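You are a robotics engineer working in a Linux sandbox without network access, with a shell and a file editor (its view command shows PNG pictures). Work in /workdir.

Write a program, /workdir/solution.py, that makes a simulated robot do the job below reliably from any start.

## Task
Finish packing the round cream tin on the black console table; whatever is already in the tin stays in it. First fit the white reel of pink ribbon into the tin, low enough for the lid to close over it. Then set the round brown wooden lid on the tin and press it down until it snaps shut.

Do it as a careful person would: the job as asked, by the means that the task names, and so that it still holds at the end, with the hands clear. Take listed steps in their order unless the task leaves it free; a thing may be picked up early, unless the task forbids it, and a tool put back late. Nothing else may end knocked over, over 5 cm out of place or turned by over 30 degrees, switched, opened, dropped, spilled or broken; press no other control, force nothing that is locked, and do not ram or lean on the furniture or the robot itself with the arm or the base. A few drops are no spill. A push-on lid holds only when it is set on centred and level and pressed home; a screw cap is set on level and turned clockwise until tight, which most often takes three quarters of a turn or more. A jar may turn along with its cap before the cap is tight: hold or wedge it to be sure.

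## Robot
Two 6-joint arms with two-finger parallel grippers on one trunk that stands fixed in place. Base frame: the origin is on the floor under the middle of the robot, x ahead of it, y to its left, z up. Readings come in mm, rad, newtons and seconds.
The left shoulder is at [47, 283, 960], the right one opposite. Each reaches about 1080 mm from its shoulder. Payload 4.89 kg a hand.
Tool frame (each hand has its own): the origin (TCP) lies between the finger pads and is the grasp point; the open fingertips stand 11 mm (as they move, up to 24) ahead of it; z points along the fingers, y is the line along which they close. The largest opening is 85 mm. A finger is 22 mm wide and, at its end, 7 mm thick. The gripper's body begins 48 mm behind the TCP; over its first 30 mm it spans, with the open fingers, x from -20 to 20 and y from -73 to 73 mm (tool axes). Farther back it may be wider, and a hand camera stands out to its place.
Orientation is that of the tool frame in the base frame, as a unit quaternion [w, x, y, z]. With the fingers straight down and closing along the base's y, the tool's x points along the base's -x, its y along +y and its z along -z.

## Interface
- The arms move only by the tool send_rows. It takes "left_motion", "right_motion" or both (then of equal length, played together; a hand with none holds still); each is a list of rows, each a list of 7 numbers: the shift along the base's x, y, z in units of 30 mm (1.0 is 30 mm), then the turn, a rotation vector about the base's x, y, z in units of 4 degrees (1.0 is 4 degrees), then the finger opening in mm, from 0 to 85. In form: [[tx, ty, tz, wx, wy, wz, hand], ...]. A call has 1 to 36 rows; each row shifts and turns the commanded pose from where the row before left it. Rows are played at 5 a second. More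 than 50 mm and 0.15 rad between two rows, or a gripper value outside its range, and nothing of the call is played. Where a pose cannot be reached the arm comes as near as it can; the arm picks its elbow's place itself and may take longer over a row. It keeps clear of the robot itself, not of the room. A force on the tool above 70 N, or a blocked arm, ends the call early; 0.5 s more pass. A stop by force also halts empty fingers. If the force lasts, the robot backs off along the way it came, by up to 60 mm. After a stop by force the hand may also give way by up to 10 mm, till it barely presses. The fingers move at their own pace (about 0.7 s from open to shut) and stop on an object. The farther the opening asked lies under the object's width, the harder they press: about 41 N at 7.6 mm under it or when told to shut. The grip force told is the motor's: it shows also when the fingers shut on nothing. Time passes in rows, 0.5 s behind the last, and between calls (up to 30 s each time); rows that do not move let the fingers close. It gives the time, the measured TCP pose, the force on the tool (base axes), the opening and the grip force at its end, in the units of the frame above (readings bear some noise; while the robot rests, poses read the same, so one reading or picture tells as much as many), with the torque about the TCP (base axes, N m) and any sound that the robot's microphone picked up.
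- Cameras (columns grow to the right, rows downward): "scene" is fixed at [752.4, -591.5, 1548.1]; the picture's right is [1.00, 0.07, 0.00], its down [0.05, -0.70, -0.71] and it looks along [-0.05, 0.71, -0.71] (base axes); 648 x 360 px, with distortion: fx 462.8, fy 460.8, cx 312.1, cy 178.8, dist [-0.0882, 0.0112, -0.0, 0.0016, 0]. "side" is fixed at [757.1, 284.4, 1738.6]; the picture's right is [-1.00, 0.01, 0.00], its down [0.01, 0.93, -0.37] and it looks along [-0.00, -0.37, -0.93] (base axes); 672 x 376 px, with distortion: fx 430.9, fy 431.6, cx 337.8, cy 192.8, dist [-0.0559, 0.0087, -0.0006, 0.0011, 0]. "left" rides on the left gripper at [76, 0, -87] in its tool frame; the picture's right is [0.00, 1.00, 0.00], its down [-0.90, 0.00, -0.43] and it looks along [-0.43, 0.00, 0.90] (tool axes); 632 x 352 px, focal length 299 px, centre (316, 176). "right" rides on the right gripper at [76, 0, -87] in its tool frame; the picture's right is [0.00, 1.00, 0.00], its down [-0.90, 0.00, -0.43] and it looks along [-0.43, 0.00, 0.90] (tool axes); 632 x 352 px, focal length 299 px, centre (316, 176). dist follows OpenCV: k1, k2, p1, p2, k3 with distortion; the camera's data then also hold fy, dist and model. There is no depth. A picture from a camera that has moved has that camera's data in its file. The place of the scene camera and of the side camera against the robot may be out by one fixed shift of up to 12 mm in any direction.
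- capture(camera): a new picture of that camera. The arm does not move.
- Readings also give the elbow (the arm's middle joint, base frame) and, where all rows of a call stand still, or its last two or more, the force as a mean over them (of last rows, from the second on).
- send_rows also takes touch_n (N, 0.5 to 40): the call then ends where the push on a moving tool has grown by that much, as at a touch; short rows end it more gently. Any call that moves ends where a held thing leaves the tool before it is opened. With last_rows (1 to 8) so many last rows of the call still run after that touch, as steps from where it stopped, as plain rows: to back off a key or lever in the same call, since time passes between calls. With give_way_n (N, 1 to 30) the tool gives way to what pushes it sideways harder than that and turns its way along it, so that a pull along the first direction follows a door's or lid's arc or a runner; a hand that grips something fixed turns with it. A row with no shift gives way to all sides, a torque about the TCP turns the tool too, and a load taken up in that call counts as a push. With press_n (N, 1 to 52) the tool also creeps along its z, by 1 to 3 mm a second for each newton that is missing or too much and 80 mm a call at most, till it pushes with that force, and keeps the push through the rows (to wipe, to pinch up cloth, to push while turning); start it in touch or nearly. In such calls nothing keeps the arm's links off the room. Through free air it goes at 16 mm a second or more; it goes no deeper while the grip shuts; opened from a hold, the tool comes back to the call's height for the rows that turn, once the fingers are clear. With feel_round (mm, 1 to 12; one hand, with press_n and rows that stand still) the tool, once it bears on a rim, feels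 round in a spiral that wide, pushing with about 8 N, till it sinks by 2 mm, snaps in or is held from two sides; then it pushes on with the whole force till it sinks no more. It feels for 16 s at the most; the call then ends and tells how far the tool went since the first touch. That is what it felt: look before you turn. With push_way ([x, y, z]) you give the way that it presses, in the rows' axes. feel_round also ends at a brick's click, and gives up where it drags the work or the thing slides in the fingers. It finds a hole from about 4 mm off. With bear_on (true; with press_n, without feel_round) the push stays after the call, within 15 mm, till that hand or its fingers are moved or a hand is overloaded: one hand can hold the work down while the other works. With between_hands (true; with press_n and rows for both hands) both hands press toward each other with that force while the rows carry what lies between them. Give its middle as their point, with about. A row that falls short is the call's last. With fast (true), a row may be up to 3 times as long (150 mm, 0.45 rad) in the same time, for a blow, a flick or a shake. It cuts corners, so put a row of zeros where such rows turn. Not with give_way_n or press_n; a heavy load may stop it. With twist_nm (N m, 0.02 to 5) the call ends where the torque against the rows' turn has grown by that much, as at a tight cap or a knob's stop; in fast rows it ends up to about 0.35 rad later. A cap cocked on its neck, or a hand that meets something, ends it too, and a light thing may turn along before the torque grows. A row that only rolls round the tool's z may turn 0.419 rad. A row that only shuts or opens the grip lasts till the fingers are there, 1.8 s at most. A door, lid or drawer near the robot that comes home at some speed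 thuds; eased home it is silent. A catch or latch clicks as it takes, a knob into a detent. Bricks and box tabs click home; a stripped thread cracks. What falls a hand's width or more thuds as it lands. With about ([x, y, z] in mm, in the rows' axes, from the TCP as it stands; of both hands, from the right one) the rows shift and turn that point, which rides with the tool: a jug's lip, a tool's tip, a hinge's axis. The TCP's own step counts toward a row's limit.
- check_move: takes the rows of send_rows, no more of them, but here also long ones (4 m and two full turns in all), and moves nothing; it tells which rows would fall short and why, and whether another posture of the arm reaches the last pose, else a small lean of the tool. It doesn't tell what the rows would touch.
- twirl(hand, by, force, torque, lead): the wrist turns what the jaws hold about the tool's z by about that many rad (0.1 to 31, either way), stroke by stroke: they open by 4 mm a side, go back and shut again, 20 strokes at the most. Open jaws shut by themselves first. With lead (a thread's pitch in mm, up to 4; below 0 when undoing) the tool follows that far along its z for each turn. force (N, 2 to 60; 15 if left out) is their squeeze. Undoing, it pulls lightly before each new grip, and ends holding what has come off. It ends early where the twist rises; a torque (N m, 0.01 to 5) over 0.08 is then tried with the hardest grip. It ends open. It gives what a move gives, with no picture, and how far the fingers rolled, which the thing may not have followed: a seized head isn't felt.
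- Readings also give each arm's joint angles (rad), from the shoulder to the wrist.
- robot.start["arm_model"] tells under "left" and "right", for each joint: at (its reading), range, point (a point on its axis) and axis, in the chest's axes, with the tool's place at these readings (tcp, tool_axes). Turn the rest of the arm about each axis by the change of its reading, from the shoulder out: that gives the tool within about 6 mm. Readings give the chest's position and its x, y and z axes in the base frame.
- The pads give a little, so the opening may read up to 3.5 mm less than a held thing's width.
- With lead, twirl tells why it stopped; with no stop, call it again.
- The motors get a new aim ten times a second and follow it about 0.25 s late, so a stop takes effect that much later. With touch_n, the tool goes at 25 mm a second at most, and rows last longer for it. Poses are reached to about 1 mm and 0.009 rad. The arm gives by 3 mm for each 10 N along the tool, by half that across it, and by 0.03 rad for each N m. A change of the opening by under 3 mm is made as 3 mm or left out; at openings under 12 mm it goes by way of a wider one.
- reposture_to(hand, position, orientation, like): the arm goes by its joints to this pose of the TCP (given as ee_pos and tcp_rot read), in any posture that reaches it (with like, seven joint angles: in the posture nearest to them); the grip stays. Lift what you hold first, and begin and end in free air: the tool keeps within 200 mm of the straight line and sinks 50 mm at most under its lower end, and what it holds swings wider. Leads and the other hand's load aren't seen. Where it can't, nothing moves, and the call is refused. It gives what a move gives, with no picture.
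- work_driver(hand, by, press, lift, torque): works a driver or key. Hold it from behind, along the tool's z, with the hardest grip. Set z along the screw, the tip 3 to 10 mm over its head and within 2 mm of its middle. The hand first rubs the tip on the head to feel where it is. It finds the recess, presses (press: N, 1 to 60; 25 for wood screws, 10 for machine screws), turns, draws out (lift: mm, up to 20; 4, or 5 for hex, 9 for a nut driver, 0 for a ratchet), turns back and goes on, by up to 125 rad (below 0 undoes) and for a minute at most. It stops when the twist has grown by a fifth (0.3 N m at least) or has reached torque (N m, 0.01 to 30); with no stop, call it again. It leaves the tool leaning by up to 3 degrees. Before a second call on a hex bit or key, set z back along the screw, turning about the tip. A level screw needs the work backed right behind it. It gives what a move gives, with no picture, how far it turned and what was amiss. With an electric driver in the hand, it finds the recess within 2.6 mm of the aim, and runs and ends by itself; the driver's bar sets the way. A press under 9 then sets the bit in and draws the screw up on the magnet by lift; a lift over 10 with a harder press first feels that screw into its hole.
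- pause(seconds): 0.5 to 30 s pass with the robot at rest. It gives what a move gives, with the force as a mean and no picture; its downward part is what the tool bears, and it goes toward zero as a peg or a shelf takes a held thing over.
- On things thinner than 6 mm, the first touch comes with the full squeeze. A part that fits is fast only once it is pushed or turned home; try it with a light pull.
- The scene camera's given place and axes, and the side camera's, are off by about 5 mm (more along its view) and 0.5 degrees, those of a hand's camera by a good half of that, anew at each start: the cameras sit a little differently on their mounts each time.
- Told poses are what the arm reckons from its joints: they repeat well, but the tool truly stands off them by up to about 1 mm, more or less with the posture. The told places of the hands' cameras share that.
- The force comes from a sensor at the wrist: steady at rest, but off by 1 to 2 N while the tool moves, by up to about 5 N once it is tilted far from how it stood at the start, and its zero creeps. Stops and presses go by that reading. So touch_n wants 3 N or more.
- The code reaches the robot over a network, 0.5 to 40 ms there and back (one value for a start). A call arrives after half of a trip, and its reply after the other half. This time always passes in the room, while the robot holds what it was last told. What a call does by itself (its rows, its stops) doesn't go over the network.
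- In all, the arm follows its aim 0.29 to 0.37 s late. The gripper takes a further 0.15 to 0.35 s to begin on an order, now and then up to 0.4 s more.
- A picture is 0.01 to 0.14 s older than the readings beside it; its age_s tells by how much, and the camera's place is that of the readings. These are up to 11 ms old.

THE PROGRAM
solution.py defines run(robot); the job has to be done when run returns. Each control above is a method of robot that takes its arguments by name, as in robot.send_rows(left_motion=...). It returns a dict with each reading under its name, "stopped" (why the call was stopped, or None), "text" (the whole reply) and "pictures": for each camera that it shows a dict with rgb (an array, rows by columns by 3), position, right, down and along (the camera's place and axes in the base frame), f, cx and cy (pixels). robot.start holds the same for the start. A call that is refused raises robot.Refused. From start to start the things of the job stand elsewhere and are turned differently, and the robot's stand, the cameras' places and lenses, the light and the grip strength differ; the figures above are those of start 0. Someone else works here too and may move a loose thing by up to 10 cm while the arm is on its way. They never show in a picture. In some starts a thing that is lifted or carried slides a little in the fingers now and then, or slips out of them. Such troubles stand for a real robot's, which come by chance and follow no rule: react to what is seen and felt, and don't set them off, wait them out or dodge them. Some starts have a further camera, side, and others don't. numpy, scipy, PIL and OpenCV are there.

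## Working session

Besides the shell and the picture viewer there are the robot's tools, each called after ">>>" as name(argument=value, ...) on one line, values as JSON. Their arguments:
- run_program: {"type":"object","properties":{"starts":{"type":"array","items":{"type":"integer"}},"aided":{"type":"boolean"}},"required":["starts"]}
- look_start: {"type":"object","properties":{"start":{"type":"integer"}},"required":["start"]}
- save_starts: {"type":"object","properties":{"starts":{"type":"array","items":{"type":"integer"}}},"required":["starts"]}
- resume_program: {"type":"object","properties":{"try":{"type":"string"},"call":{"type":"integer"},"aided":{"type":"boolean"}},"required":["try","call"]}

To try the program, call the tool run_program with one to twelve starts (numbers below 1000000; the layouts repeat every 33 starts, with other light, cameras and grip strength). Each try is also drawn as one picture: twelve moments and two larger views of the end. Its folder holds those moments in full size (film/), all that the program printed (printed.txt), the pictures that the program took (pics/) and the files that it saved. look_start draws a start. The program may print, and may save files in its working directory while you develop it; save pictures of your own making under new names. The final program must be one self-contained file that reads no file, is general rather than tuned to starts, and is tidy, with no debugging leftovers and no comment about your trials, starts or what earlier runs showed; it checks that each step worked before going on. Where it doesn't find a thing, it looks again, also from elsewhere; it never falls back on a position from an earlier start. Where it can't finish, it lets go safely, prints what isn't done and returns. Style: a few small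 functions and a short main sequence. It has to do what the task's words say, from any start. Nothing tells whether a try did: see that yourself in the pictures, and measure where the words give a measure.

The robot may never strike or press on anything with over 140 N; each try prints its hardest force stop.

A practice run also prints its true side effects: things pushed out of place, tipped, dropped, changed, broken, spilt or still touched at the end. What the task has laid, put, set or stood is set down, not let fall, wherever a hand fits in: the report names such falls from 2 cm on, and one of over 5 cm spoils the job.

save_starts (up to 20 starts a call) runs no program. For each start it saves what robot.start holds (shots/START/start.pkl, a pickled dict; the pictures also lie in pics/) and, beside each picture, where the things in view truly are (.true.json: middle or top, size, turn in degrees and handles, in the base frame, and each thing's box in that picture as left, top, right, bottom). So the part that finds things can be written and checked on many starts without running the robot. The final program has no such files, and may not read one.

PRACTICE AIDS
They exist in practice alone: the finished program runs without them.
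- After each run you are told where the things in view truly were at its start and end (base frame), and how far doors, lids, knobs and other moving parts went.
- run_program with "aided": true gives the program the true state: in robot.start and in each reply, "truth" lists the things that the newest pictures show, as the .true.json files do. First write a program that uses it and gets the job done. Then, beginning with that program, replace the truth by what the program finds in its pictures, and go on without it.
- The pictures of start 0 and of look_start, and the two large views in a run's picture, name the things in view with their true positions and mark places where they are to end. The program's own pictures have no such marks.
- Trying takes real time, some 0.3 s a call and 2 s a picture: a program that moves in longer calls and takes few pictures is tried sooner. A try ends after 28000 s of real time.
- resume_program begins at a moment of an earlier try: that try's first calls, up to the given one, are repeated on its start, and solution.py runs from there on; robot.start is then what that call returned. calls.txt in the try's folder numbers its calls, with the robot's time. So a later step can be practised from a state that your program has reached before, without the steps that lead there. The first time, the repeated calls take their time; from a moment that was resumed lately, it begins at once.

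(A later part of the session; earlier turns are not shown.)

```bash
cd /workdir; ls runs/011_start26/pics | grep png | tr '\n' ' '; echo; cat > tmp/log.sh <<'E'
#!/bin/bash
# condensed log
grep -v -E "survey>travel|park>travel|hover>travel|use>grip" $1/printed.txt | sed -e 's/fit_reel>//;s/close_lid>//;s/home_in>//;s/stopped in row \([0-9]*\).*as much as was asked.*/TOUCH \1/' | cut -c1-${2:-220}
E
chmod +x tmp/log.sh; tmp/log.sh runs/011_start26; ls runs/011_start28/pics | grep png | tr '\n' ' '
```

```text
000_left.png 000_right.png 000_scene.png 000_side.png 003_left.png 004_right.png 013_left.png 015_left.png 024_left.png 026_left.png 035_left.png 037_left.png 044_left.png 045_right.png 054_right.png 056_right.png 064_left.png 065_right.png 073_right.png 076_right.png 083_left.png 084_right.png 090_left.png 091_right.png 094_left.png 095_right.png 107_left.png 108_right.png 110_left.png 111_right.png 136_left.png 137_right.png 145_left.png 147_left.png 
      find tin in ['003_left']: [880.75 -17.25] score 0.99 err [ 0.8 -0.2]
      find tin in ['004_right']: [882.75 -15.25] score 0.98 err [2.8 1.8]
      find lid in ['003_left']: [ 930.5 -171.5] score 0.74 err [ 0.5 -1.5]
      find lid in ['004_right']: [ 931.75 -169.  ] score 0.95 err [1.8 1. ]
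      find reel in ['003_left']: [857.5  231.75] score 0.98 err [ 1.5 -0.2]
      find reel in ['004_right']: [1074.5   262.25] score 0.68 err [218.5  30.2]
      find reel in ['011_left']: [855.75 232.5 ] score 0.98 err [-0.2  0.5]
      find reel in ['013_left']: [856.   232.25] score 0.98 err [0.  0.2]
 14  19.0 feel: l[851.6, 233.0, 776.3] F[-0.6, 0.1, 0.6] w85.2 | eel[856, 232, 758] tin[880, -17, 790]y-94 lid[930, -170, 757] 
 15  21.2 grip: l[851.5, 233.1, 776.4] F[-0.6, -0.2, 0.7] w75.6 | eel[856, 232, 758] tin[880, -17, 790]y-94 lid[930, -170, 757] 
      find tin in ['020_left']: [880.5  -16.75] score 0.96 err [0.5 0.2]
      find tin in ['022_left']: [880.5  -16.75] score 0.96 err [0.5 0.2]
 23  31.4 feel: l[877.4, -15.5, 843.5] F[0.2, 0.6, 0.6] w75.6 | eel[881, -18, 825]~1 tin[880, -17, 790]y-94 lid[930, -170, 757] TOUCH 12
 24  32.9 grip: l[877.4, -15.5, 843.5] F[-0.3, 0.5, -0.2] w81.6 | eel[879, -18, 788] tin[879, -17, 790]y-95 lid[930, -170, 757] 
 25  33.9 rise: l[877.2, -15.3, 900.2] F[0.1, 0.4, -0.2] w81.6 | eel[879, -18, 788] tin[879, -17, 790]y-95 lid[930, -170, 757] 
      find tin in ['029_left']: [879.25 -16.25] score 0.87 err [0.2 0.8]
      find tin in ['031_left']: [879.5 -16.5] score 0.87 err [0.5 0.5]
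 32  44.1 touch_top>feel: l[883.0, -20.1, 824.3] F[0.3, 0.1, 1.2] w0.0 | eel[880, -18, 788] tin[879, -17, 790]y-95 lid[930, -170, 757] TOUCH 18
 33  45.3 arrange>survey>rise: l[883.2, -19.9, 899.4] F[-0.7, 0.0, 0.0] w0.0 | eel[880, -18, 788] tin[879, -17, 790]y-95 lid[930, -170, 757] 
      find tin in ['036_left']: [879.75 -17.  ] score 0.98 err [0.8 0. ]
      find tin in ['037_right']: [882.   -14.75] score 0.97 err [3.  2.2]
      find lid in ['036_left']: [ 930.25 -171.5 ] score 0.75 err [ 0.2 -1.5]
      find lid in ['037_right']: [ 931.75 -168.75] score 0.95 err [1.8 1.2]
      find lid in ['044_right']: [ 930.75 -169.  ] score 0.88 err [0.8 1. ]
      find lid in ['046_right']: [ 931. -169.] score 0.88 err [1. 1.]
 47  65.8 arrange>slide_lid>touch_top>feel: r[935.8, -168.2, 796.0] F[0.8, 0.4, 1.2] w0.0 | eel[880, -18, 788] tin[879, -17, 790]y-95 lid[930, -170, 757] TOUCH 9
 48  68.8 arrange>slide_lid>bear_down: r[907.1, -176.5, 795.8] F[3.1, 2.2, 6.5] w0.0 | eel[880, -18, 788] tin[879, -17, 790]y-95 lid[909, -176, 757] 
 49  70.0 arrange>survey>rise: r[906.4, -177.2, 896.0] F[0.1, 0.5, -1.0] w0.0 | eel[880, -18, 788] tin[879, -17, 790]y-95 lid[909, -177, 757] 
      find tin in ['052_left']: [880.25 -17.  ] score 0.98 err [1.2 0. ]
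      find tin in ['053_right']: [882.   -14.75] score 0.97 err [3.  2.2]
      find lid in ['052_left']: [ 909.25 -178.  ] score 0.80 err [ 0.2 -1. ]
      find lid in ['053_right']: [ 910.5 -175.5] score 0.96 err [1.5 1.5]
      find lid in ['060_right']: [ 909.5 -175.5] score 0.89 err [0.5 1.5]
      find lid in ['062_right']: [ 909.75 -175.25] score 0.88 err [0.8 1.8]
 63  89.4 arrange>slide_lid>touch_top>feel: r[914.6, -173.9, 796.0] F[0.5, 0.9, 1.1] w0.0 | eel[880, -18, 788] tin[879, -17, 790]y-95 lid[909, -177, 757] TOUCH 8
 64  91.6 arrange>slide_lid>bear_down: r[905.3, -183.7, 795.9] F[0.7, 2.7, 7.6] w0.0 | eel[880, -18, 788] tin[879, -17, 790]y-95 lid[903, -183, 757] 
 65  92.8 arrange>survey>rise: r[904.9, -184.0, 896.5] F[-1.6, 1.3, -0.2] w0.0 | eel[880, -18, 788] tin[879, -17, 790]y-95 lid[903, -183, 757] 
      find tin in ['068_left']: [880.   -16.75] score 0.98 err [1.  0.2]
      find tin in ['069_right']: [882. -15.] score 0.97 err [3. 2.]
      find lid in ['068_left']: [ 903.25 -184.25] score 0.84 err [ 0.2 -1.2]
      find lid in ['069_right']: [ 905.   -182.25] score 0.96 err [2.  0.8]
 72 104.3 set_lid>hover: l[843.3, -157.6, 902.4] F[-0.5, 0.3, 0.5] w84.7 r[918.0, -246.7, 901.1] F[-1.2, -2.4, 1.7] w84.7 | eel[880, -18, 788] tin[879, -17, 790]y-95 lid[903, -183, 757] 
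 73 106.2 set_lid>hover: l[844.6, -157.9, 803.5] F[-0.9, -0.4, 0.3] w84.7 r[919.2, -246.4, 804.5] F[-2.0, -1.2, 1.6] w84.7 | eel[880, -18, 788] tin[879, -17, 790]y-95 lid[903, -183, 757] 
      find lid in ['074_left', '075_right']: [ 903.75 -182.75] score 0.66 err [0.8 0.2]
 76 107.5 set_lid>hover: l[843.4, -158.4, 803.9] F[-0.7, 0.0, 0.7] w84.7 r[917.2, -247.6, 803.6] F[-1.6, -0.5, 2.3] w84.7 | eel[880, -18, 788] tin[879, -17, 790]y-95 lid[903, -183, 757] 
      find lid in ['077_left', '078_right']: [ 903.5 -182.5] score 0.66 err [0.5 0.5]
 79 110.5 set_lid>feel: l[842.3, -157.6, 764.6] F[-0.6, -0.5, 0.0] w84.7 r[917.3, -246.7, 764.3] F[-1.1, -1.5, 0.8] w84.7 | eel[880, -18, 788] tin[879, -17, 790]y-95 lid[903, -183, 757] 
 80 112.2 set_lid: l[853.7, -162.4, 764.3] F[-2.3, 1.6, 0.1] w85.7 r[915.1, -235.3, 763.9] F[0.0, -3.9, 0.4] w85.7 | eel[880, -18, 788] tin[879, -17, 790]y-95 lid[904, -183, 758] 
 81 113.5 set_lid>squeeze_lid>spread: l[853.7, -163.2, 764.2] F[-7.0, 5.8, 1.4] w85.9 r[914.6, -235.6, 764.2] F[4.1, -7.1, 0.4] w85.9 | eel[880, -18, 788] tin[879, -17, 790]y-95 lid[904, -183, 758] 
 82 114.7 set_lid>squeeze_lid>spread: l[854.2, -163.3, 764.2] F[-11.0, 8.7, 2.0] w85.9 r[914.9, -235.7, 764.8] F[6.6, -9.7, 0.0] w85.9 | eel[880, -18, 788] tin[879, -17, 790]y-95 lid[904, -184, 758]~1 
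 83 115.9 set_lid>squeeze_lid>spread: l[854.9, -163.5, 764.3] F[-12.6, 10.3, 1.9] w86.4 r[915.2, -235.7, 765.1] F[8.8, -11.6, 0.3] w85.9 | eel[880, -18, 788] tin[879, -17, 790]y-95 lid[905, -184, 758]~1 
 84 117.1 set_lid>squeeze_lid>spread: l[855.0, -163.8, 764.3] F[-13.3, 12.3, 2.2] w86.4 r[915.1, -236.1, 765.3] F[9.9, -13.0, 0.1] w85.9 | eel[880, -18, 788] tin[879, -17, 790]y-95 lid[905, -184, 758]~1 
 85 119.8 set_lid>seat_lid>hover>carry_lid: l[855.3, -164.0, 878.0] F[-12.9, 11.3, -0.3] w86.4 r[914.8, -236.0, 879.7] F[10.6, -12.4, 1.0] w86.4 | eel[880, -18, 788] tin[879, -17, 790]y-95 lid[905, -184, 872]~1 
 86 123.0 set_lid>seat_lid>hover>carry_lid: l[843.3, 25.6, 878.9] F[-3.6, 13.6, 1.2] w86.4 r[860.0, -66.6, 878.8] F[2.9, -14.0, 0.8] w85.9 | eel[880, -18, 788] tin[879, -17, 790]y-95 lid[878, -16, 872] 
 87 124.4 set_lid>seat_lid>hover>carry_lid: l[846.5, 24.4, 861.8] F[-3.0, 13.0, 1.6] w86.4 r[863.5, -67.4, 861.8] F[0.9, -13.6, 1.6] w85.9 | eel[880, -18, 788] tin[879, -17, 790]y-95 lid[881, -17, 855] 
      find tin in ['088_left', '089_right']: [879.25 -15.75] score 0.70 err [0.2 1.2]
 90 125.8 set_lid>seat_lid>hover>carry_lid: l[846.1, 25.6, 862.1] F[-3.7, 12.3, 1.2] w86.4 r[862.7, -66.6, 861.9] F[2.5, -12.6, 0.9] w85.9 | eel[880, -18, 788] tin[879, -17, 790]y-95 lid[880, -16, 855] 
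      find tin in ['091_left', '092_right']: [879.25 -15.75] score 0.71 err [0.2 1.2]
 93 127.2 set_lid>seat_lid>carry_lid: l[845.9, 26.0, 858.5] F[-3.7, 12.9, 1.0] w86.4 r[862.9, -66.0, 858.3] F[1.3, -11.9, 1.9] w85.9 | eel[880, -18, 788] tin[879, -17, 790]y-95 lid[880, -16, 852] 
 94 128.4 set_lid>seat_lid>lower_lid>carry_lid: l[845.9, 25.6, 856.5] F[-2.5, 13.2, 0.3] w86.4 r[862.7, -66.3, 856.3] F[1.5, -13.0, 2.3] w85.9 | eel[880, -18, 788] tin[879, -17, 790]y-95 lid[880, -16, 850] 
 95 129.6 set_lid>seat_lid>lower_lid>carry_lid: l[846.4, 25.8, 854.2] F[-4.3, 12.6, 1.2] w86.4 r[863.0, -66.5, 853.9] F[3.1, -13.4, 1.9] w85.9 | eel[880, -18, 788] tin[879, -17, 790]y-95 lid[880, -16, 848] 
 96 130.8 set_lid>seat_lid>lower_lid>carry_lid: l[845.8, 26.8, 852.3] F[-3.4, 14.1, 1.2] w86.4 r[862.6, -65.1, 851.8] F[2.4, -14.2, 2.2] w85.9 | eel[880, -18, 788] tin[879, -17, 790]y-95 lid[880, -15, 845] 
 97 132.1 set_lid>seat_lid>lower_lid>carry_lid: l[845.9, 26.0, 850.1] F[-3.8, 13.0, 1.4] w86.4 r[862.5, -66.3, 849.9] F[3.5, -12.8, 2.6] w85.9 | eel[880, -18, 788] tin[879, -17, 790]y-95 lid[880, -16, 843]~1 
 98 133.3 set_lid>seat_lid>lower_lid>carry_lid: l[846.0, 25.8, 848.0] F[-4.3, 13.3, 1.7] w86.4 r[862.8, -66.6, 847.7] F[3.8, -12.8, 2.6] w85.9 | eel[880, -18, 788] tin[879, -17, 790]y-95 lid[880, -16, 841]~1 
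 99 134.5 set_lid>seat_lid>lower_lid>carry_lid: l[846.2, 26.1, 845.5] F[-3.1, 13.1, 0.8] w86.4 r[862.9, -65.7, 845.5] F[1.7, -13.1, 2.4] w85.9 | eel[880, -18, 788] tin[879, -17, 790]y-95 lid[880, -16, 839]~1 
100 135.8 set_lid>seat_lid>lower_lid>carry_lid: l[846.2, 25.6, 843.4] F[-4.3, 13.3, 0.7] w86.4 r[862.9, -66.5, 843.4] F[3.0, -13.6, 2.1] w85.9 | eel[880, -18, 788] tin[879, -17, 790]y-95 lid[880, -16, 837] 
101 137.0 set_lid>seat_lid>lower_lid>carry_lid: l[846.0, 26.7, 842.0] F[-3.7, 12.8, 0.3] w86.4 r[862.6, -65.5, 841.7] F[2.0, -13.4, 2.1] w85.9 | eel[880, -18, 788] tin[879, -17, 790]y-95 lid[880, -15, 835] 
102 138.2 set_lid>seat_lid>lower_lid>carry_lid: l[846.1, 25.5, 840.3] F[-4.7, 13.5, 0.9] w86.4 r[862.9, -66.3, 840.0] F[2.7, -12.6, 2.1] w85.9 | eel[880, -18, 788] tin[879, -17, 790]y-95 lid[880, -16, 834] 
103 139.4 set_lid>seat_lid>lower_lid>carry_lid: l[845.6, 25.9, 838.3] F[-4.4, 12.9, 1.5] w86.4 r[862.5, -66.2, 838.4] F[2.9, -13.1, 1.5] w85.9 | eel[880, -18, 788] tin[879, -17, 790]y-95 lid[880, -16, 832] 
104 140.7 set_lid>seat_lid>lower_lid>carry_lid: l[846.5, 26.1, 836.2] F[-3.5, 13.2, 0.9] w86.4 r[863.4, -66.0, 836.0] F[1.6, -13.2, 1.8] w85.9 | eel[880, -18, 788] tin[879, -17, 790]y-95 lid[881, -16, 830] 
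105 141.9 set_lid>seat_lid>lower_lid>carry_lid: l[845.9, 26.1, 834.5] F[-4.0, 13.9, 1.2] w86.4 r[862.5, -66.1, 834.0] F[2.4, -13.8, 2.7] w85.9 | eel[881, -18, 788] tin[880, -16, 790]y-95 lid[880, -16, 828] 
106 143.1 set_lid>seat_lid>lower_lid>carry_lid: l[845.8, 26.3, 833.6] F[-3.3, 12.3, 2.7] w86.4 r[862.7, -66.1, 833.5] F[1.6, -12.2, 3.5] w85.9 | eel[881, -18, 788] tin[880, -16, 790]y-95 lid[880, -16, 827] 
107 144.3 set_lid>seat_lid>lower_lid>carry_lid: l[845.8, 26.1, 833.2] F[-2.7, 13.2, 6.0] w86.4 r[863.0, -66.2, 833.1] F[1.2, -12.7, 7.2] w85.9 | eel[881, -18, 788] tin[880, -16, 790]y-94 lid[880, -16, 827] 
108 146.6 set_lid>release_lid>spread: l[842.4, 38.3, 830.0] F[-0.8, -0.4, 1.1] w84.7 r[863.6, -77.6, 829.7] F[-0.6, 1.0, 1.1] w84.7 | eel[880, -17, 788] tin[880, -16, 790]y-95 lid[880, -15, 827] heard: snap
109 147.8 set_lid>release_lid>rise: l[843.2, 38.3, 899.6] F[-0.4, 0.0, 1.3] w84.7 r[863.4, -77.9, 899.4] F[-0.1, -0.3, 1.6] w84.7 | eel[880, -17, 788] tin[880, -16, 790]y-95 lid[880, -15, 827] 
110 148.8 set_lid>release_lid: l[801.5, 81.9, 901.9] F[0.6, -0.2, 0.3] w84.7 r[840.4, -132.0, 901.8] F[-1.2, 0.7, 1.3] w84.7 | eel[880, -17, 788] tin[880, -16, 790]y-95 lid[880, -15, 827] 
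      find lid on the tin in ['113_left']: [880.75 -16.  ] score 0.95 err [ 0.8 -1. ]
      find lid on the tin in ['114_right']: [883. -13.] score 0.93 err [3. 2.]
      find lid on the tin in ['121_left']: [880.5  -15.25] score 0.88 err [ 0.5 -0.2]
      find lid on the tin in ['123_left']: [880.5  -15.25] score 0.88 err [ 0.5 -0.2]
124 168.1 press_lid>touch_top>feel: l[885.2, -17.2, 864.6] F[-0.4, -0.1, 1.5] w0.0 | eel[880, -17, 788] tin[880, -16, 790]y-95 lid[880, -15, 827] TOUCH 9
125 169.9 press_lid>bear_down: l[885.2, -17.1, 863.9] F[-2.4, 1.2, 17.3] w0.0 | eel[880, -18, 788] tin[880, -16, 790]y-95 lid[880, -16, 827] 
000_left.png 000_right.png 000_scene.png 000_side.png 003_left.png 004_right.png 013_left.png 018_left.png 019_right.png 028_left.png 033_left.png 034_right.png 043_left.png 048_left.png 049_right.png 058_left.png 
```

```bash
cd /workdir && cat dev/core.py
```

```text
"""Put the ribbon reel into the round tin, then set the wooden lid on and press it shut.

The things are upright cylinders, found by their outlines in the hand cameras' pictures.
The lid is wider than a gripper opens, so both hands clamp it between their open fingers.
Lengths are in mm, angles in degrees and forces in newtons, all in the base frame.
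"""
from collections import namedtuple
from itertools import product

import cv2
import numpy as np
from scipy.ndimage import map_coordinates
from scipy.spatial.transform import Rotation

Thing = namedtuple('Thing', 'name radius foot top orange')
Pose = namedtuple('Pose', 'tcp rot')

TABLE = 745.0
REEL = Thing('reel', 38.5, TABLE, TABLE + 26, False)
TIN = Thing('tin', 54.0, TABLE, TABLE + 90, False)
LID = Thing('lid', 58.0, TABLE, TABLE + 25, True)
LID_ON = Thing('lid on the tin', 58.0, TIN.top - 21, TIN.top + 4, True)
PACKED_TOP = TABLE + 56     # the reel's top once it lies on what the tin holds
CRUISE = TIN.top + 65       # a TCP height at which a hand passes over all three things

HANDS = {'left': 1, 'right': -1}
SHOULDER = np.array([60.0, 420.0, 960.0])
OPEN = 85.0
VIEWPOINTS = [(760, 150, 10), (790, 110, 20), (720, 240, 15)]       # x, |y|, tilt
SEARCH_AREA = range(730, 1180, 7), range(-380, 540, 7)
FAR_MATCH, NEAR_MATCH = 0.65, 0.45
TRIES = 4

# Points of the hand in the tool frame.
REEL_TIP = (0, 0, 16)       # between the fingertips around the reel
PAD = (0, 0, 5)             # the middle of the shut pads
KNUCKLE = (9, 0, 23)        # the lower corner of the shut fingertips
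FORK = (-9, 0, 10)          # between the front corners of the open fingertips
HAND_BALLS = np.array(      # x, y, z, radius
    [(0, s * y, z, r) for s in (-1, 1) for y, z, r in ((46, 2, 12), (52, -18, 14), (55, -40, 16), (55, -62, 20))]
    + [(0, 0, -75, 40), (0, 0, -125, 45), (76, 0, -103, 30), (-35, 0, -108, 28)], float)

CLAMP_TILT, CLAMP_SPLAY, CLAMP_FORCE = 40, 62, 20
CLAMP_HEIGHT = 17           # the fingertips meet the lid this far over its lower edge
CLAMP_GAP = 13              # and pass it at this distance on their way down


class Setback(Exception):
    """A step went wrong and has to begin again."""


# ---------------------------------------------------------------- seeing

def grid(centre, reach, step):
    ticks = np.arange(-reach, reach + step / 2, step)
    return centre + np.stack(np.meshgrid(*[ticks] * len(centre)), -1).reshape(-1, len(centre))


def project(cam, points):
    rays = points - cam['position']
    depth = np.maximum(rays @ cam['along'], 1.0)[..., None]
    return cam['f'] * (rays @ np.array([cam['right'], cam['down']]).T) / depth + [cam['cx'], cam['cy']]


def contrast(image, inner, outer, scale):
    """How much brighter the inner pixels are than the outer ones, from -1 to 1."""
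    a, b = (map_coordinates(image, [p[..., 1] - 0.5, p[..., 0] - 0.5], order=1, cval=np.nan) for p in (inner, outer))
    return np.nan_to_num(np.tanh((a - b) / scale))


def camera_error(cam, pose):
    """How far a hand's camera sits off its told place (tool axes), from the light edges of the open pads."""
    image = cv2.GaussianBlur(np.log(cam['rgb'].mean(2) + 15), (0, 0), 1.0)
    edges = ([((11, 43.9, z), (0, -1, 0)) for z in range(-24, 6, 3)]
             + [((11, 49, z), (0, 1, 0)) for z in range(-24, -3, 3)]
             + [((8, y, -26.5), (-1, 0, 0)) for y in np.linspace(45, 48, 5)])
    places, outward = (pose.rot.apply(np.vstack([v, v * [1, -1, 1]])) for v in np.array(edges).transpose(1, 0, 2))
    error = np.zeros(3)
    for reach, step, gap in ((13, 1, 1.2), (1.2, 0.2, 0.6)):
        errors = grid(error, reach, step)
        points = pose.tcp + places - pose.rot.apply(errors)[:, None]
        fit = contrast(image, project(cam, points - gap * outward), project(cam, points + gap * outward), 0.3)
        error = errors[fit.mean(1).argmax()]
    return error


def colour_map(cam, thing):
    """A picture that is bright where the colour is like the thing's."""
    red, green, blue = cv2.GaussianBlur(cam['rgb'].astype(np.float32), (0, 0), 0.8).transpose(2, 0, 1)
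    white = np.minimum(green, blue)
    likeness = red - (green + blue) / 2 if thing.orange else white - np.abs(red - white) / 2
    return np.log(np.maximum(likeness, 0) + 20)


def outline(cam, thing, spots, grow):
    """Points around the silhouette of the thing standing at each spot: a side, the foot, a side, the top."""
    to_cam = cam['position'][:2] - spots
    facing = np.arctan2(to_cam[:, 1:], to_cam[:, :1])
    half = np.arccos(np.minimum(thing.radius / np.linalg.norm(to_cam, axis=1, keepdims=True), 1))
    near = half * np.r_[[-1] * 6, np.linspace(-1, 1, 20), [1] * 6]
    angle = facing + np.hstack([near, np.pi + (np.pi - half) * np.linspace(-1, 1, 28)])
    side = np.linspace(thing.foot, thing.top, 8)[1:-1]
    z = np.where(half > 0, np.r_[side[::-1], [thing.foot] * 20, side, [thing.top] * 28], thing.top)
    radius = thing.radius + grow
    return np.stack([spots[:, :1] + radius * np.cos(angle), spots[:, 1:] + radius * np.sin(angle), z], -1)


def match(cam, image, thing, spots, gap, below):
    """For each spot, the share of the outline under the height `below` that shows as an edge."""
    points = outline(cam, thing, spots, -gap)
    inner, outer = project(cam, points), project(cam, outline(cam, thing, spots, gap))
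    length = np.linalg.norm(np.gradient(inner, axis=1), axis=2) * (points[..., 2] < below) + 1e-9
    return np.average(contrast(image, inner, outer, 0.7), axis=1, weights=length)


def find(cams, thing, spots, below=np.inf):
    """The thing's place, searched from the given spots, and how well it matches there."""
    images = [colour_map(cam, thing) for cam in cams]

    def score(spots, gap):
        return np.mean([match(cam, image, thing, spots, gap, below) for cam, image in zip(cams, images)], axis=0)

    spot = spots[score(spots, 6).argmax()]
    for reach, step, gap in ((9, 1.5, 2.5), (2, 0.25, 1.2)):
        spots = grid(spot, reach, step)
        spot = spots[score(spots, gap).argmax()]
    return spot, score(spot[None], 4)[0]


# ---------------------------------------------------------------- poses and reach

def ahead(heading):
    return np.array([np.cos(np.radians(heading)), np.sin(np.radians(heading))])


def heading_of(way):
    return np.degrees(np.arctan2(way[1], way[0]))


def bearing(hand, spot):
    """The heading from the hand's shoulder to the spot, along which it reaches farthest."""
    return heading_of(spot - SHOULDER[:2] * [1, HANDS[hand]])


def pose_at(spot, z, tilt, heading, point=(0, 0, 0)):
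    """The pose that puts a point of the hand there, with the fingers tilted from straight down toward the heading."""
    rot = Rotation.from_euler('yz', [180 - tilt, heading], degrees=True)
    return Pose(np.r_[spot, z] - rot.apply(point), rot)


def at_height(pose, z):
    return Pose(np.r_[pose.tcp[:2], z], pose.rot)


def fork_depth(thing):
    """How far short of its middle a round thing meets both open fingertips."""
    return np.sqrt(thing.radius ** 2 - (OPEN / 2) ** 2)


def fork_pose(thing, spot, z, tilt, heading, gap=0):
    return pose_at(spot - (fork_depth(thing) + gap) * ahead(heading), z, tilt, heading, FORK)


def clamp_poses(spot, edge, heading, gap=0):
    """Both hands around the lid, whose lower edge is at the height `edge`."""
    return {hand: fork_pose(LID, spot, edge + CLAMP_HEIGHT, CLAMP_TILT, heading - side * CLAMP_SPLAY, gap)
            for hand, side in HANDS.items()}


def stretch_left(hand, pose):
    """How much farther the arm could stretch in this pose."""
    axis = pose.rot.apply([0, 0, 1])
    wrist = pose.tcp - 242 * axis - SHOULDER * [1, HANDS[hand], 1]
    x, y = ahead(heading_of(wrist) + HANDS[hand] * np.degrees(np.arcsin(134 / np.hypot(*wrist[:2]))))
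    link = np.cross(axis, [-y, x, 0])
    forearm_end = wrist - 100 * link / np.linalg.norm(link)
    return 817 - np.hypot(forearm_end @ [x, y, 0], forearm_end[2])


def clearance(pose, thing, spot):
    balls = pose.tcp + pose.rot.apply(HAND_BALLS[:, :3])
    beside = np.linalg.norm(balls[:, :2] - spot, axis=1) - thing.radius
    return (np.linalg.norm(np.maximum([beside, balls[:, 2] - thing.top], 0), axis=0) - HAND_BALLS[:, 3]).min()


def fits(poses, others=None, margin=0):
    """Whether the hands can come down to these poses from above, with room to spare beside the other things."""
    return all(min(stretch_left(hand, pose), stretch_left(hand, at_height(pose, CRUISE))) > 12 + margin
               and all(clearance(pose, thing, spot) > 10 + margin for thing, spot in (others or {}).items())
               for hand, pose in poses.items())


def first(options, lack):
    for option in options:
        return option
    raise Setback(lack)


def without(places, thing):
    return {other: spot for other, spot in places.items() if other != thing}


def reel_pose(hand, spot, floor, tilt, swing=0):
    return pose_at(spot, floor + 16, tilt, bearing(hand, spot) + swing, REEL_TIP)


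def reel_grips(places, margin=0):
    """Hands, tilts and swings that serve both to take the reel and to hold it in the tin's mouth, upright first."""
    for tilt, hand in product((15, 20, 25, 30), HANDS):
        if fits({hand: reel_pose(hand, places[TIN], TIN.top, tilt)}, margin=margin):
            for swing in (0, 20, -20, 40, -40, 60, -60):
                if fits({hand: reel_pose(hand, places[REEL], TABLE, tilt, swing)}, without(places, REEL)):
                    yield hand, tilt, swing


def lifting_headings(places, margin=0):
    return (heading for heading in (25, 30, 20, 35, 40)
            if fits(clamp_poses(places[LID], TABLE, heading, CLAMP_GAP), without(places, LID), margin))


def seating_headings(tin, margin=0):
    return (heading for heading in (10, 5) if fits(clamp_poses(tin, TIN.top, heading), margin=margin))


def tin_in_reach(places, margin=0):
    return any(seating_headings(places[TIN], margin)) and (REEL not in places or any(reel_grips(places, margin)))


def nearer_spots(places, thing, steps):
    """The places with the thing moved by each step that has a free way, shortest first."""
    for step in sorted(steps, key=np.linalg.norm):
        way = places[thing] + np.linspace(0.3, 1, 6)[:, None] * step
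        if all(np.linalg.norm(way - spot, axis=1).min() > thing.radius + other.radius + 15
               for other, spot in without(places, thing).items()):
            yield {**places, thing: way[-1]}


# ---------------------------------------------------------------- the arms

class Arms:
    """The robot's two hands and their cameras, and what has been seen and heard so far."""

    def __init__(self, robot):
        self.robot, self.now = robot, robot.start
        self.opening = dict.fromkeys(HANDS, OPEN)
        self.errors = {hand: camera_error(robot.start['pictures'][hand], self.pose(hand)) for hand in HANDS}
        self.snapped = False
        self.tin_home = None

    def pose(self, hand):
        w, x, y, z = self.now[f'{hand}_tcp_rot']
        return Pose(np.array(self.now[f'{hand}_ee_pos'], float), Rotation.from_quat([x, y, z, w]))

    def point(self, hand, point):
        pose = self.pose(hand)
        return pose.tcp + pose.rot.apply(point)

    def force(self, hand):
        return np.array(self.now[f'{hand}_force'], float)

    def width(self, hand):
        return self.now[f'{hand}_grip_width']

    def look(self, hand):
        cam = dict(self.robot.capture(camera=hand)['pictures'][hand])
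        cam['position'] = cam['position'] + self.pose(hand).rot.apply(self.errors[hand])
        return cam

    def shift(self, steps, pace=35, rest=0, **options):
        """Shift and turn hands by {hand: (mm, rotation vector)}. Tells whether a touch ended the move."""
        count = max(max(np.linalg.norm(way) / pace, np.linalg.norm(turn) / 0.11) for way, turn in steps.values())
        count = int(np.clip(np.ceil(count), 1, 36 - rest))
        rows = {}
        for hand, (way, turn) in steps.items():
            row = np.r_[np.divide(way, 30), np.degrees(turn) / 4] / count
            rows[f'{hand}_motion'] = [[*r.tolist(), self.opening[hand]] for r in [row] * count + [row * 0] * rest]
        self.now = self.robot.send_rows(**rows, **options)
        self.snapped |= any('heard' in line and 'snap' in line for line in self.now['text'].splitlines())
        if self.now['stopped'] and 'touch_n' not in options:
            raise Setback(f"a move was stopped ({self.now['stopped']})")
        return bool(self.now['stopped'])

    def move(self, goals, **options):
        now = {hand: self.pose(hand) for hand in goals}
        return self.shift({hand: (goal.tcp - now[hand].tcp, (goal.rot * now[hand].rot.inv()).as_rotvec())
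                           for hand, goal in goals.items()}, **options)

    def feel(self, goals, force=4):
        return self.move(goals, pace=4, touch_n=force)

    def grip(self, hand, opening):
        self.opening[hand] = float(opening)
        self.shift({hand: (np.zeros(3), np.zeros(3))}, rest=1)

    def rise(self, hands):
        low = {hand: at_height(self.pose(hand), CRUISE) for hand in hands if self.pose(hand).tcp[2] < CRUISE - 5}
        if low:
            self.move(low)

    def travel(self, goals):
        """Go over the things to the goals, keeping the sideways part of the way near the robot."""
        if any(np.linalg.norm(goal.tcp[:2] - self.pose(hand).tcp[:2]) > 15 for hand, goal in goals.items()):
            self.rise(goals)
            ends = {hand: at_height(goal, max(goal.tcp[2], CRUISE)) for hand, goal in goals.items()}
            corners = {}
            for hand, end in ends.items():
                start = self.pose(hand)
                near, far = (start, end) if start.tcp[0] < end.tcp[0] else (end, start)
                corners[hand] = Pose(np.r_[near.tcp[0], far.tcp[1:]], far.rot)
            for leg in (corners, ends):
                if any(np.linalg.norm(leg[hand].tcp - goals[hand].tcp) > 3 for hand in goals):
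                    self.move(leg)
        self.move(goals, rest=2)

    def park(self, hands):
        self.travel({hand: pose_at((600, 300 * HANDS[hand]), 1050, 0, 0) for hand in hands})

    def use(self, hand, opening):
        """Make room for one hand's work."""
        self.park([other for other in HANDS if other != hand])
        self.grip(hand, opening)


# ---------------------------------------------------------------- skills

def find_all(cams, things):
    """The places of the things, each by the camera that shows it best; None if one is missing."""
    places, spots = {}, np.array(list(product(*SEARCH_AREA)), float)
    for thing in things:
        spot, score = max((find([cam], thing, spots) for cam in cams), key=lambda found: found[1])
        if score < FAR_MATCH:
            return None
        places[thing] = spot
        spots = spots[np.linalg.norm(spots - spot, axis=1) > thing.radius + 25]
    return places


def survey(arms, *groups):
    """Look from above, from one viewpoint after another, till all things of one of the groups are found."""
    arms.rise(HANDS)
    arms.opening = dict.fromkeys(HANDS, OPEN)
    for x, y, tilt in VIEWPOINTS:
        arms.travel({hand: pose_at((x, side * y), 1040, tilt, 0) for hand, side in HANDS.items()})
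        cams = [arms.look(hand) for hand in HANDS]
        for things in groups:
            places = find_all(cams, things)
            if places:
                return places
    raise Setback('not all of these were found: ' + ', '.join(thing.name for thing in groups[0]))


def home_in(arms, hands, thing, spot, hover, below=np.inf):
    """Hover by the thing and follow it until two close looks agree on its place."""
    for looks in range(7):
        hover(spot)
        seen, score = find([arms.look(hand) for hand in hands], thing, grid(spot, 120, 6), below)
        if score < NEAR_MATCH:
            raise Setback(f'the {thing.name} is gone from its place')
        if looks and np.linalg.norm(seen - spot) < 1.5:
            return seen
        spot = seen
    raise Setback(f'the {thing.name} does not stand still')


def approach(arms, hand, thing, spot, pose_for, lift, others=None, below=np.inf):
    """Bring the hand `lift` over the pose that it needs at the thing, wherever that now stands."""
    def hover(spot):
        pose = pose_for(spot)
        if not fits({hand: pose}, others, margin=-6):
            raise Setback(f'the {thing.name} has moved out of reach')
        arms.travel({hand: at_height(pose, pose.tcp[2] + lift)})

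    return home_in(arms, [hand], thing, spot, hover, below)


def touch_top(arms, thing, spot, top, others=None):
    """Set the shut fingertips down on the thing's middle. Gives the hand and the height felt, or None for it."""
    def pose_for(spot, z=top):
        return pose_at(spot, z, tilt, bearing(hand, spot), KNUCKLE)

    for tilt, hand in product(range(10, 50, 5), HANDS):
        if fits({hand: pose_for(spot)}, others):
            break
    else:
        raise Setback(f'the {thing.name} is out of reach')
    arms.use(hand, 0)
    spot = approach(arms, hand, thing, spot, pose_for, max(thing.top - top, 0) + 25, others)
    touched = arms.feel({hand: pose_for(spot, top - 9)})
    return hand, arms.point(hand, KNUCKLE)[2] if touched else None


def bear_down(arms, hand, force, way=(0, 0)):
    arms.shift({hand: (np.r_[way, 0], np.zeros(3))}, pace=5, rest=5, press_n=force, push_way=[0, 0, -1])


def fetch_tin(arms, places):
    """Take the tin by its wall and set it where both hands can work on it."""
    steps = [step for step in grid(np.zeros(2), 150, 10) if abs(step[1]) <= -step[0] * 0.8]
    goal = first((moved[TIN] for moved in nearer_spots(places, TIN, steps) if tin_in_reach(moved, margin=8)),
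                 'there is no room for the tin within reach')

    def pose_for(spot, z=TIN.top - 6):
        heading = bearing(hand, places[TIN]) - HANDS[hand] * 15
        return pose_at(spot + (TIN.radius - 2) * ahead(heading - HANDS[hand] * 90), z, 45, heading, PAD)

    hand = 'left' if places[TIN][1] > 0 else 'right'
    arms.use(hand, 36)
    spot = approach(arms, hand, TIN, places[TIN], pose_for, 40)
    if arms.feel({hand: pose_for(spot)}):
        raise Setback("a finger met the tin's rim")
    try:
        arms.grip(hand, 0)
        if arms.width(hand) < 3:
            raise Setback("the fingers missed the tin's wall")
        if arms.tin_home is None:
            arms.tin_home = spot
        arms.move({hand: pose_for(spot, TIN.top + 2)}, pace=4)
        arms.move({hand: pose_for(goal, TIN.top + 2)}, pace=10)
        arms.feel({hand: pose_for(goal, TIN.top - 9)})
    finally:
        arms.grip(hand, 36)
        arms.rise([hand])


def slide_lid(arms, places):
    """Draw the lid over the table to where both hands get round it."""
    steps = [step for step in grid(np.zeros(2), 90, 10) if step[0] <= 0 and abs(step[1]) <= 30]
    goal = first((moved[LID] for moved in nearer_spots(places, LID, steps) if any(lifting_headings(moved, margin=6))),
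                 'there is no room to take hold of the lid')
    hand, height = touch_top(arms, LID, places[LID], LID.top, without(places, LID))
    if height is None:
        raise Setback('the fingers missed the lid')
    bear_down(arms, hand, 6, goal - arms.point(hand, KNUCKLE)[:2])


def arrange(arms, *groups):
    """Find the things, and move the tin and the lid if the hands cannot work on them where they stand."""
    for _ in range(TRIES):
        places = survey(arms, *groups)
        if LID_ON in places:
            return places
        if not tin_in_reach(places):
            fetch_tin(arms, places)
        elif REEL not in places and not any(lifting_headings(places)):
            slide_lid(arms, places)
        else:
            return places
    raise Setback('the things could not be brought within reach')


def lid_in_hands(arms):
    """Where the clamp holds the lid: its middle, and the height of its lower edge."""
    points = [arms.point(hand, FORK) + np.r_[fork_depth(LID) * ahead(heading_of(arms.pose(hand).rot.apply([0, 0, 1]))),
                                             -CLAMP_HEIGHT] for hand in HANDS]
    return np.mean(points, axis=0)


def clamp_heading(arms):
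    return heading_of(arms.pose('left').tcp - arms.pose('right').tcp) - 90


def clamp_force(arms):
    return (arms.force('left') - arms.force('right'))[:2] @ ahead(clamp_heading(arms) + 90) / 2


def spread(arms, by):
    across = np.r_[by * ahead(clamp_heading(arms) + 90), 0]
    arms.shift({hand: (side * across, np.zeros(3)) for hand, side in HANDS.items()}, pace=3, rest=2)


def check_clamp(arms):
    width = np.linalg.norm(arms.pose('left').tcp - arms.pose('right').tcp)
    if clamp_force(arms) < CLAMP_FORCE / 4 or width < 84:
        raise Setback('the lid is not between the hands')


def squeeze_lid(arms):
    for _ in range(5):
        if clamp_force(arms) < CLAMP_FORCE - 3:
            spread(arms, (clamp_force(arms) - CLAMP_FORCE) * 0.15)
    check_clamp(arms)


def carry_lid(arms, spot, edge, heading=None, pace=16):
    """Move both hands as one, so that the lid's middle comes to the spot and its lower edge to that height."""
    lid = lid_in_hands(arms)
    turn = 0 if heading is None else np.radians(heading - clamp_heading(arms))
    arms.shift(dict.fromkeys(HANDS, (np.r_[spot, edge] - lid, [0, 0, turn])), pace=pace, rest=2,
               about=(lid - arms.pose('right').tcp).tolist())
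    check_clamp(arms)


def lower_lid(arms, floor):
    """Lower the lid in small steps until something bears it. Gives the height of its lower edge."""
    def load():
        return sum(arms.force(hand)[2] for hand in HANDS)

    spot, free = lid_in_hands(arms)[:2], load()
    while lid_in_hands(arms)[2] > floor - 3 and load() < free + 6:
        carry_lid(arms, spot, lid_in_hands(arms)[2] - 2)
    return lid_in_hands(arms)[2]


def release_lid(arms):
    spread(arms, 18)
    arms.rise(HANDS)
    arms.move(clamp_poses(lid_in_hands(arms)[:2], CRUISE - CLAMP_HEIGHT, clamp_heading(arms), 70))


def seat_lid(arms, tin):
    """Centre the clamped lid over the tin and lower it over the rim, trying a little aside if it lands on the rim."""
    def hover(spot):
        heading = first(seating_headings(spot, margin=-6), 'the tin has moved out of reach')
        if np.linalg.norm(spot - lid_in_hands(arms)[:2]) > 15:
            carry_lid(arms, lid_in_hands(arms)[:2], TIN.top + 25)
            carry_lid(arms, spot, TIN.top + 25, heading)
        carry_lid(arms, spot, TIN.top + 8)

    for aside in ((0, 0), (0, 0), (2.5, 0), (-2.5, 0), (0, 2.5), (0, -2.5)):
        tin = home_in(arms, HANDS, TIN, tin, hover, below=TIN.top - 15)
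        carry_lid(arms, tin + aside, TIN.top + 4)
        if lower_lid(arms, LID_ON.foot) < TIN.top - 10:
            return tin
        carry_lid(arms, lid_in_hands(arms)[:2], TIN.top + 8)
    raise Setback("the lid does not go over the tin's rim")


# ---------------------------------------------------------------- the steps of the job

def fit_reel(arms):
    places = arrange(arms, (TIN, LID, REEL))
    hand, tilt, swing = next(reel_grips(places))

    def on_table(spot, lift=0):
        return reel_pose(hand, spot, TABLE + lift, tilt, swing)

    def in_mouth(spot, lift=0):
        return reel_pose(hand, spot, TIN.top + lift, tilt)

    def check_grip():
        if abs(arms.width(hand) - (2 * REEL.radius - 2)) > 4:
            raise Setback('the reel is not in the fingers')

    arms.use(hand, OPEN)
    reel = approach(arms, hand, REEL, places[REEL], on_table, 35, without(places, REEL))
    if arms.feel({hand: on_table(reel)}):
        raise Setback('a finger met the reel')
    try:
        arms.grip(hand, 2 * REEL.radius - 10)
        check_grip()
        tin = approach(arms, hand, TIN, places[TIN], in_mouth, 18, below=TIN.top)
        check_grip()
        arms.feel({hand: in_mouth(tin, -27)}, force=3)
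        check_grip()
        if arms.point(hand, REEL_TIP)[2] > TIN.top + 4:
            raise Setback("the reel met the tin's rim")
    except Setback:
        if arms.width(hand) > 2 * REEL.radius - 6:
            arms.travel({hand: on_table(reel, 20)})
            arms.feel({hand: on_table(reel, -1)})
        arms.grip(hand, OPEN)
        raise
    arms.grip(hand, 2 * REEL.radius + 4)
    arms.rise([hand])
    height = touch_top(arms, TIN, tin, PACKED_TOP)[1]
    if height is None or height > TIN.top - 8:
        raise Setback('the reel does not lie low in the tin')


def set_lid(arms, places):
    heading = next(lifting_headings(places))

    def hover(spot):
        if not fits(clamp_poses(spot, TABLE, heading, CLAMP_GAP), without(places, LID), margin=-6):
            raise Setback('the lid has moved out of reach')
        if np.linalg.norm(spot - lid_in_hands(arms)[:2]) > 25:
            arms.travel(clamp_poses(spot, CRUISE - CLAMP_HEIGHT, heading, 60))
            arms.move(clamp_poses(spot, CRUISE - CLAMP_HEIGHT, heading, CLAMP_GAP))
        arms.move(clamp_poses(spot, LID.top + 15, heading, CLAMP_GAP), pace=25, rest=2)

    lid = home_in(arms, HANDS, LID, places[LID], hover)
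    try:
        if arms.feel(clamp_poses(lid, TABLE, heading, CLAMP_GAP), force=6):
            raise Setback('a finger met the lid')
        arms.move(clamp_poses(lid, TABLE, heading, 1), pace=3)
        squeeze_lid(arms)
        try:
            seat_lid(arms, places[TIN])
        except Setback:
            check_clamp(arms)
            carry_lid(arms, lid_in_hands(arms)[:2], TIN.top + 25)
            carry_lid(arms, lid, TIN.top + 25, heading)
            carry_lid(arms, lid, TABLE + 15)
            lower_lid(arms, TABLE)
            raise
    finally:
        release_lid(arms)


def press_lid(arms, spot):
    hand, height = touch_top(arms, LID_ON, spot, LID_ON.top)
    if height is None:
        raise Setback('the fingers missed the lid')
    for force in (18, 28, 40):
        bear_down(arms, hand, force)
        if arms.snapped:
            return
    raise Setback('the lid did not snap')


def close_lid(arms):
    places = arrange(arms, (TIN, LID), (LID_ON,))
    if LID_ON not in places:
        set_lid(arms, places)
        places = survey(arms, (LID_ON,))
    press_lid(arms, places[LID_ON])


def return_tin(arms):
    """Push the tin back, low on its wall, to just short of where it stood."""
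    def pose_for(spot, gap=30):
        return fork_pose(TIN, spot, TABLE + 28, 45, heading, gap)

    for _ in range(TRIES):
        tin, = survey(arms, (LID_ON,), (TIN,)).values()
        if np.linalg.norm(arms.tin_home - tin) < 38:
            return
        heading = heading_of(arms.tin_home - tin)
        goals = (arms.tin_home - short * ahead(heading) for short in (18, 25, 32))
        goal, hand = first(((goal, hand) for goal, hand in product(goals, HANDS)
                            if stretch_left(hand, pose_for(goal, 0)) > 8), "the tin's place is out of reach")
        arms.use(hand, OPEN)
        approach(arms, hand, TIN, tin, pose_for, 0, below=LID_ON.foot - 5)
        arms.feel({hand: pose_for(goal, 0)}, force=10)
        arms.move({hand: pose_for(goal)})
    raise Setback('the tin is not back at its place')


def attempt(arms, step, what):
    for _ in range(TRIES):
        try:
            step(arms)
            return True
        except (Setback, arms.robot.Refused) as trouble:
            print(f'Trouble while {what}: {trouble}.')
    print(f'Not done: {what}.')
    return False


def run(robot):
    arms = Arms(robot)
    if attempt(arms, fit_reel, 'fitting the reel into the tin'):
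        attempt(arms, close_lid, 'closing the lid')
    if arms.tin_home is not None:
        attempt(arms, return_tin, 'putting the tin back')
    arms.park(HANDS)
```

```bash
cd /workdir && cat dev/wrap.py && cat tmp/log.sh && ls runs | tail -20
```

```text
# ======================= dev logging =======================
import sys as _sys, json as _json, time as _time
_N = {'reel': 'ribbon reel', 'tin': 'round tin', 'lid': 'round tin lid', 'lid on the tin': 'round tin lid'}
_T = {'truth': [], 'call': 0}
def _truth(r):
    t = r.get('truth') or []
    if isinstance(t, dict): t = t.get('things', [])
    _T['truth'] = [x for x in t if x['name'] in _N.values()]
    return _T['truth']
def _ts():
    return ' '.join('%s%s%s' % (t['name'][-3:], [int(v) for v in t['centre']], ('~%s' % t['tilt'] if t.get('tilt') else '') + ('y%d' % t['yaw'] if t['name'] == 'round tin' else '')) for t in _T['truth'] if not (t['name'] == 'ribbon reel' and abs(t['centre'][2] - 762) < 0.5))
def _who():
    f, names = _sys._getframe(2), []
    while f and f.f_code.co_name not in ('attempt', 'run'):
        names.append(f.f_code.co_name); f = f.f_back
    return '>'.join(n for n in names[::-1] if n not in ('move', '<listcomp>', '<genexpr>', '_shift2'))
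_shift = Arms.shift
def _shift2(self, steps, pace=35, rest=0, **o):
    try:
        return _shift(self, steps, pace, rest, **o)
    finally:
        _T['call'] += 1; n = self.now; _truth(n)
        s = ' '.join('%s%s F%s w%.1f' % (h[0], n[h + '_ee_pos'], n[h + '_force'], n[h + '_grip_width']) for h in steps)
        extra = [l for l in n['text'].split('\n') if l.strip() and not l.startswith(('time_s', 'left_', 'right_', 'chest', 'left joints allow', 'right joints allow')) and l.strip() != 'taken']
        print('%3d %5.1f %s: %s | %s %s' % (_T['call'], n['time_s'], _who(), s, _ts(), ' // '.join(extra)[:260]))
Arms.shift = _shift2
_look = Arms.look
def _look2(self, hand):
    cam = _look(self, hand); _T['call'] += 1; cam['id'] = '%03d_%s' % (_T['call'], hand)
    with open('looks.jsonl', 'a') as f:
        f.write(_json.dumps({'id': cam['id'], 'who': _who(), 'cam': {k: np.asarray(v).tolist() for k, v in cam.items() if k not in ('rgb', 'id')}, 'truth': _truth(self.now)}) + '\n')
    return cam
Arms.look = _look2
_find = find
def find(cams, thing, spots, below=np.inf):
    spot, score = _find(cams, thing, spots, below)
    c = [np.array(t['centre'][:2]) for t in _T['truth'] if t['name'] == _N[thing.name] and not (thing is REEL and abs(t['centre'][2] - 762) < 0.5)]
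    print('      find %s in %s: %s score %.2f err %s' % (thing.name, [k.get('id') for k in cams], spot, score, (spot - c[0]).round(1) if c else None))
    return spot, score
#!/bin/bash
# condensed log
grep -v -E "survey>travel|park>travel|hover>travel|use>grip" $1/printed.txt | sed -e 's/fit_reel>//;s/close_lid>//;s/home_in>//;s/stopped in row \([0-9]*\).*as much as was asked.*/TOUCH \1/' | cut -c1-${2:-220}
003_start3
004_start3
005_start3
006_start3
007_start3
008_start5
009_start13
009_start26
009_start28
010_start13
011_start26
011_start28
```

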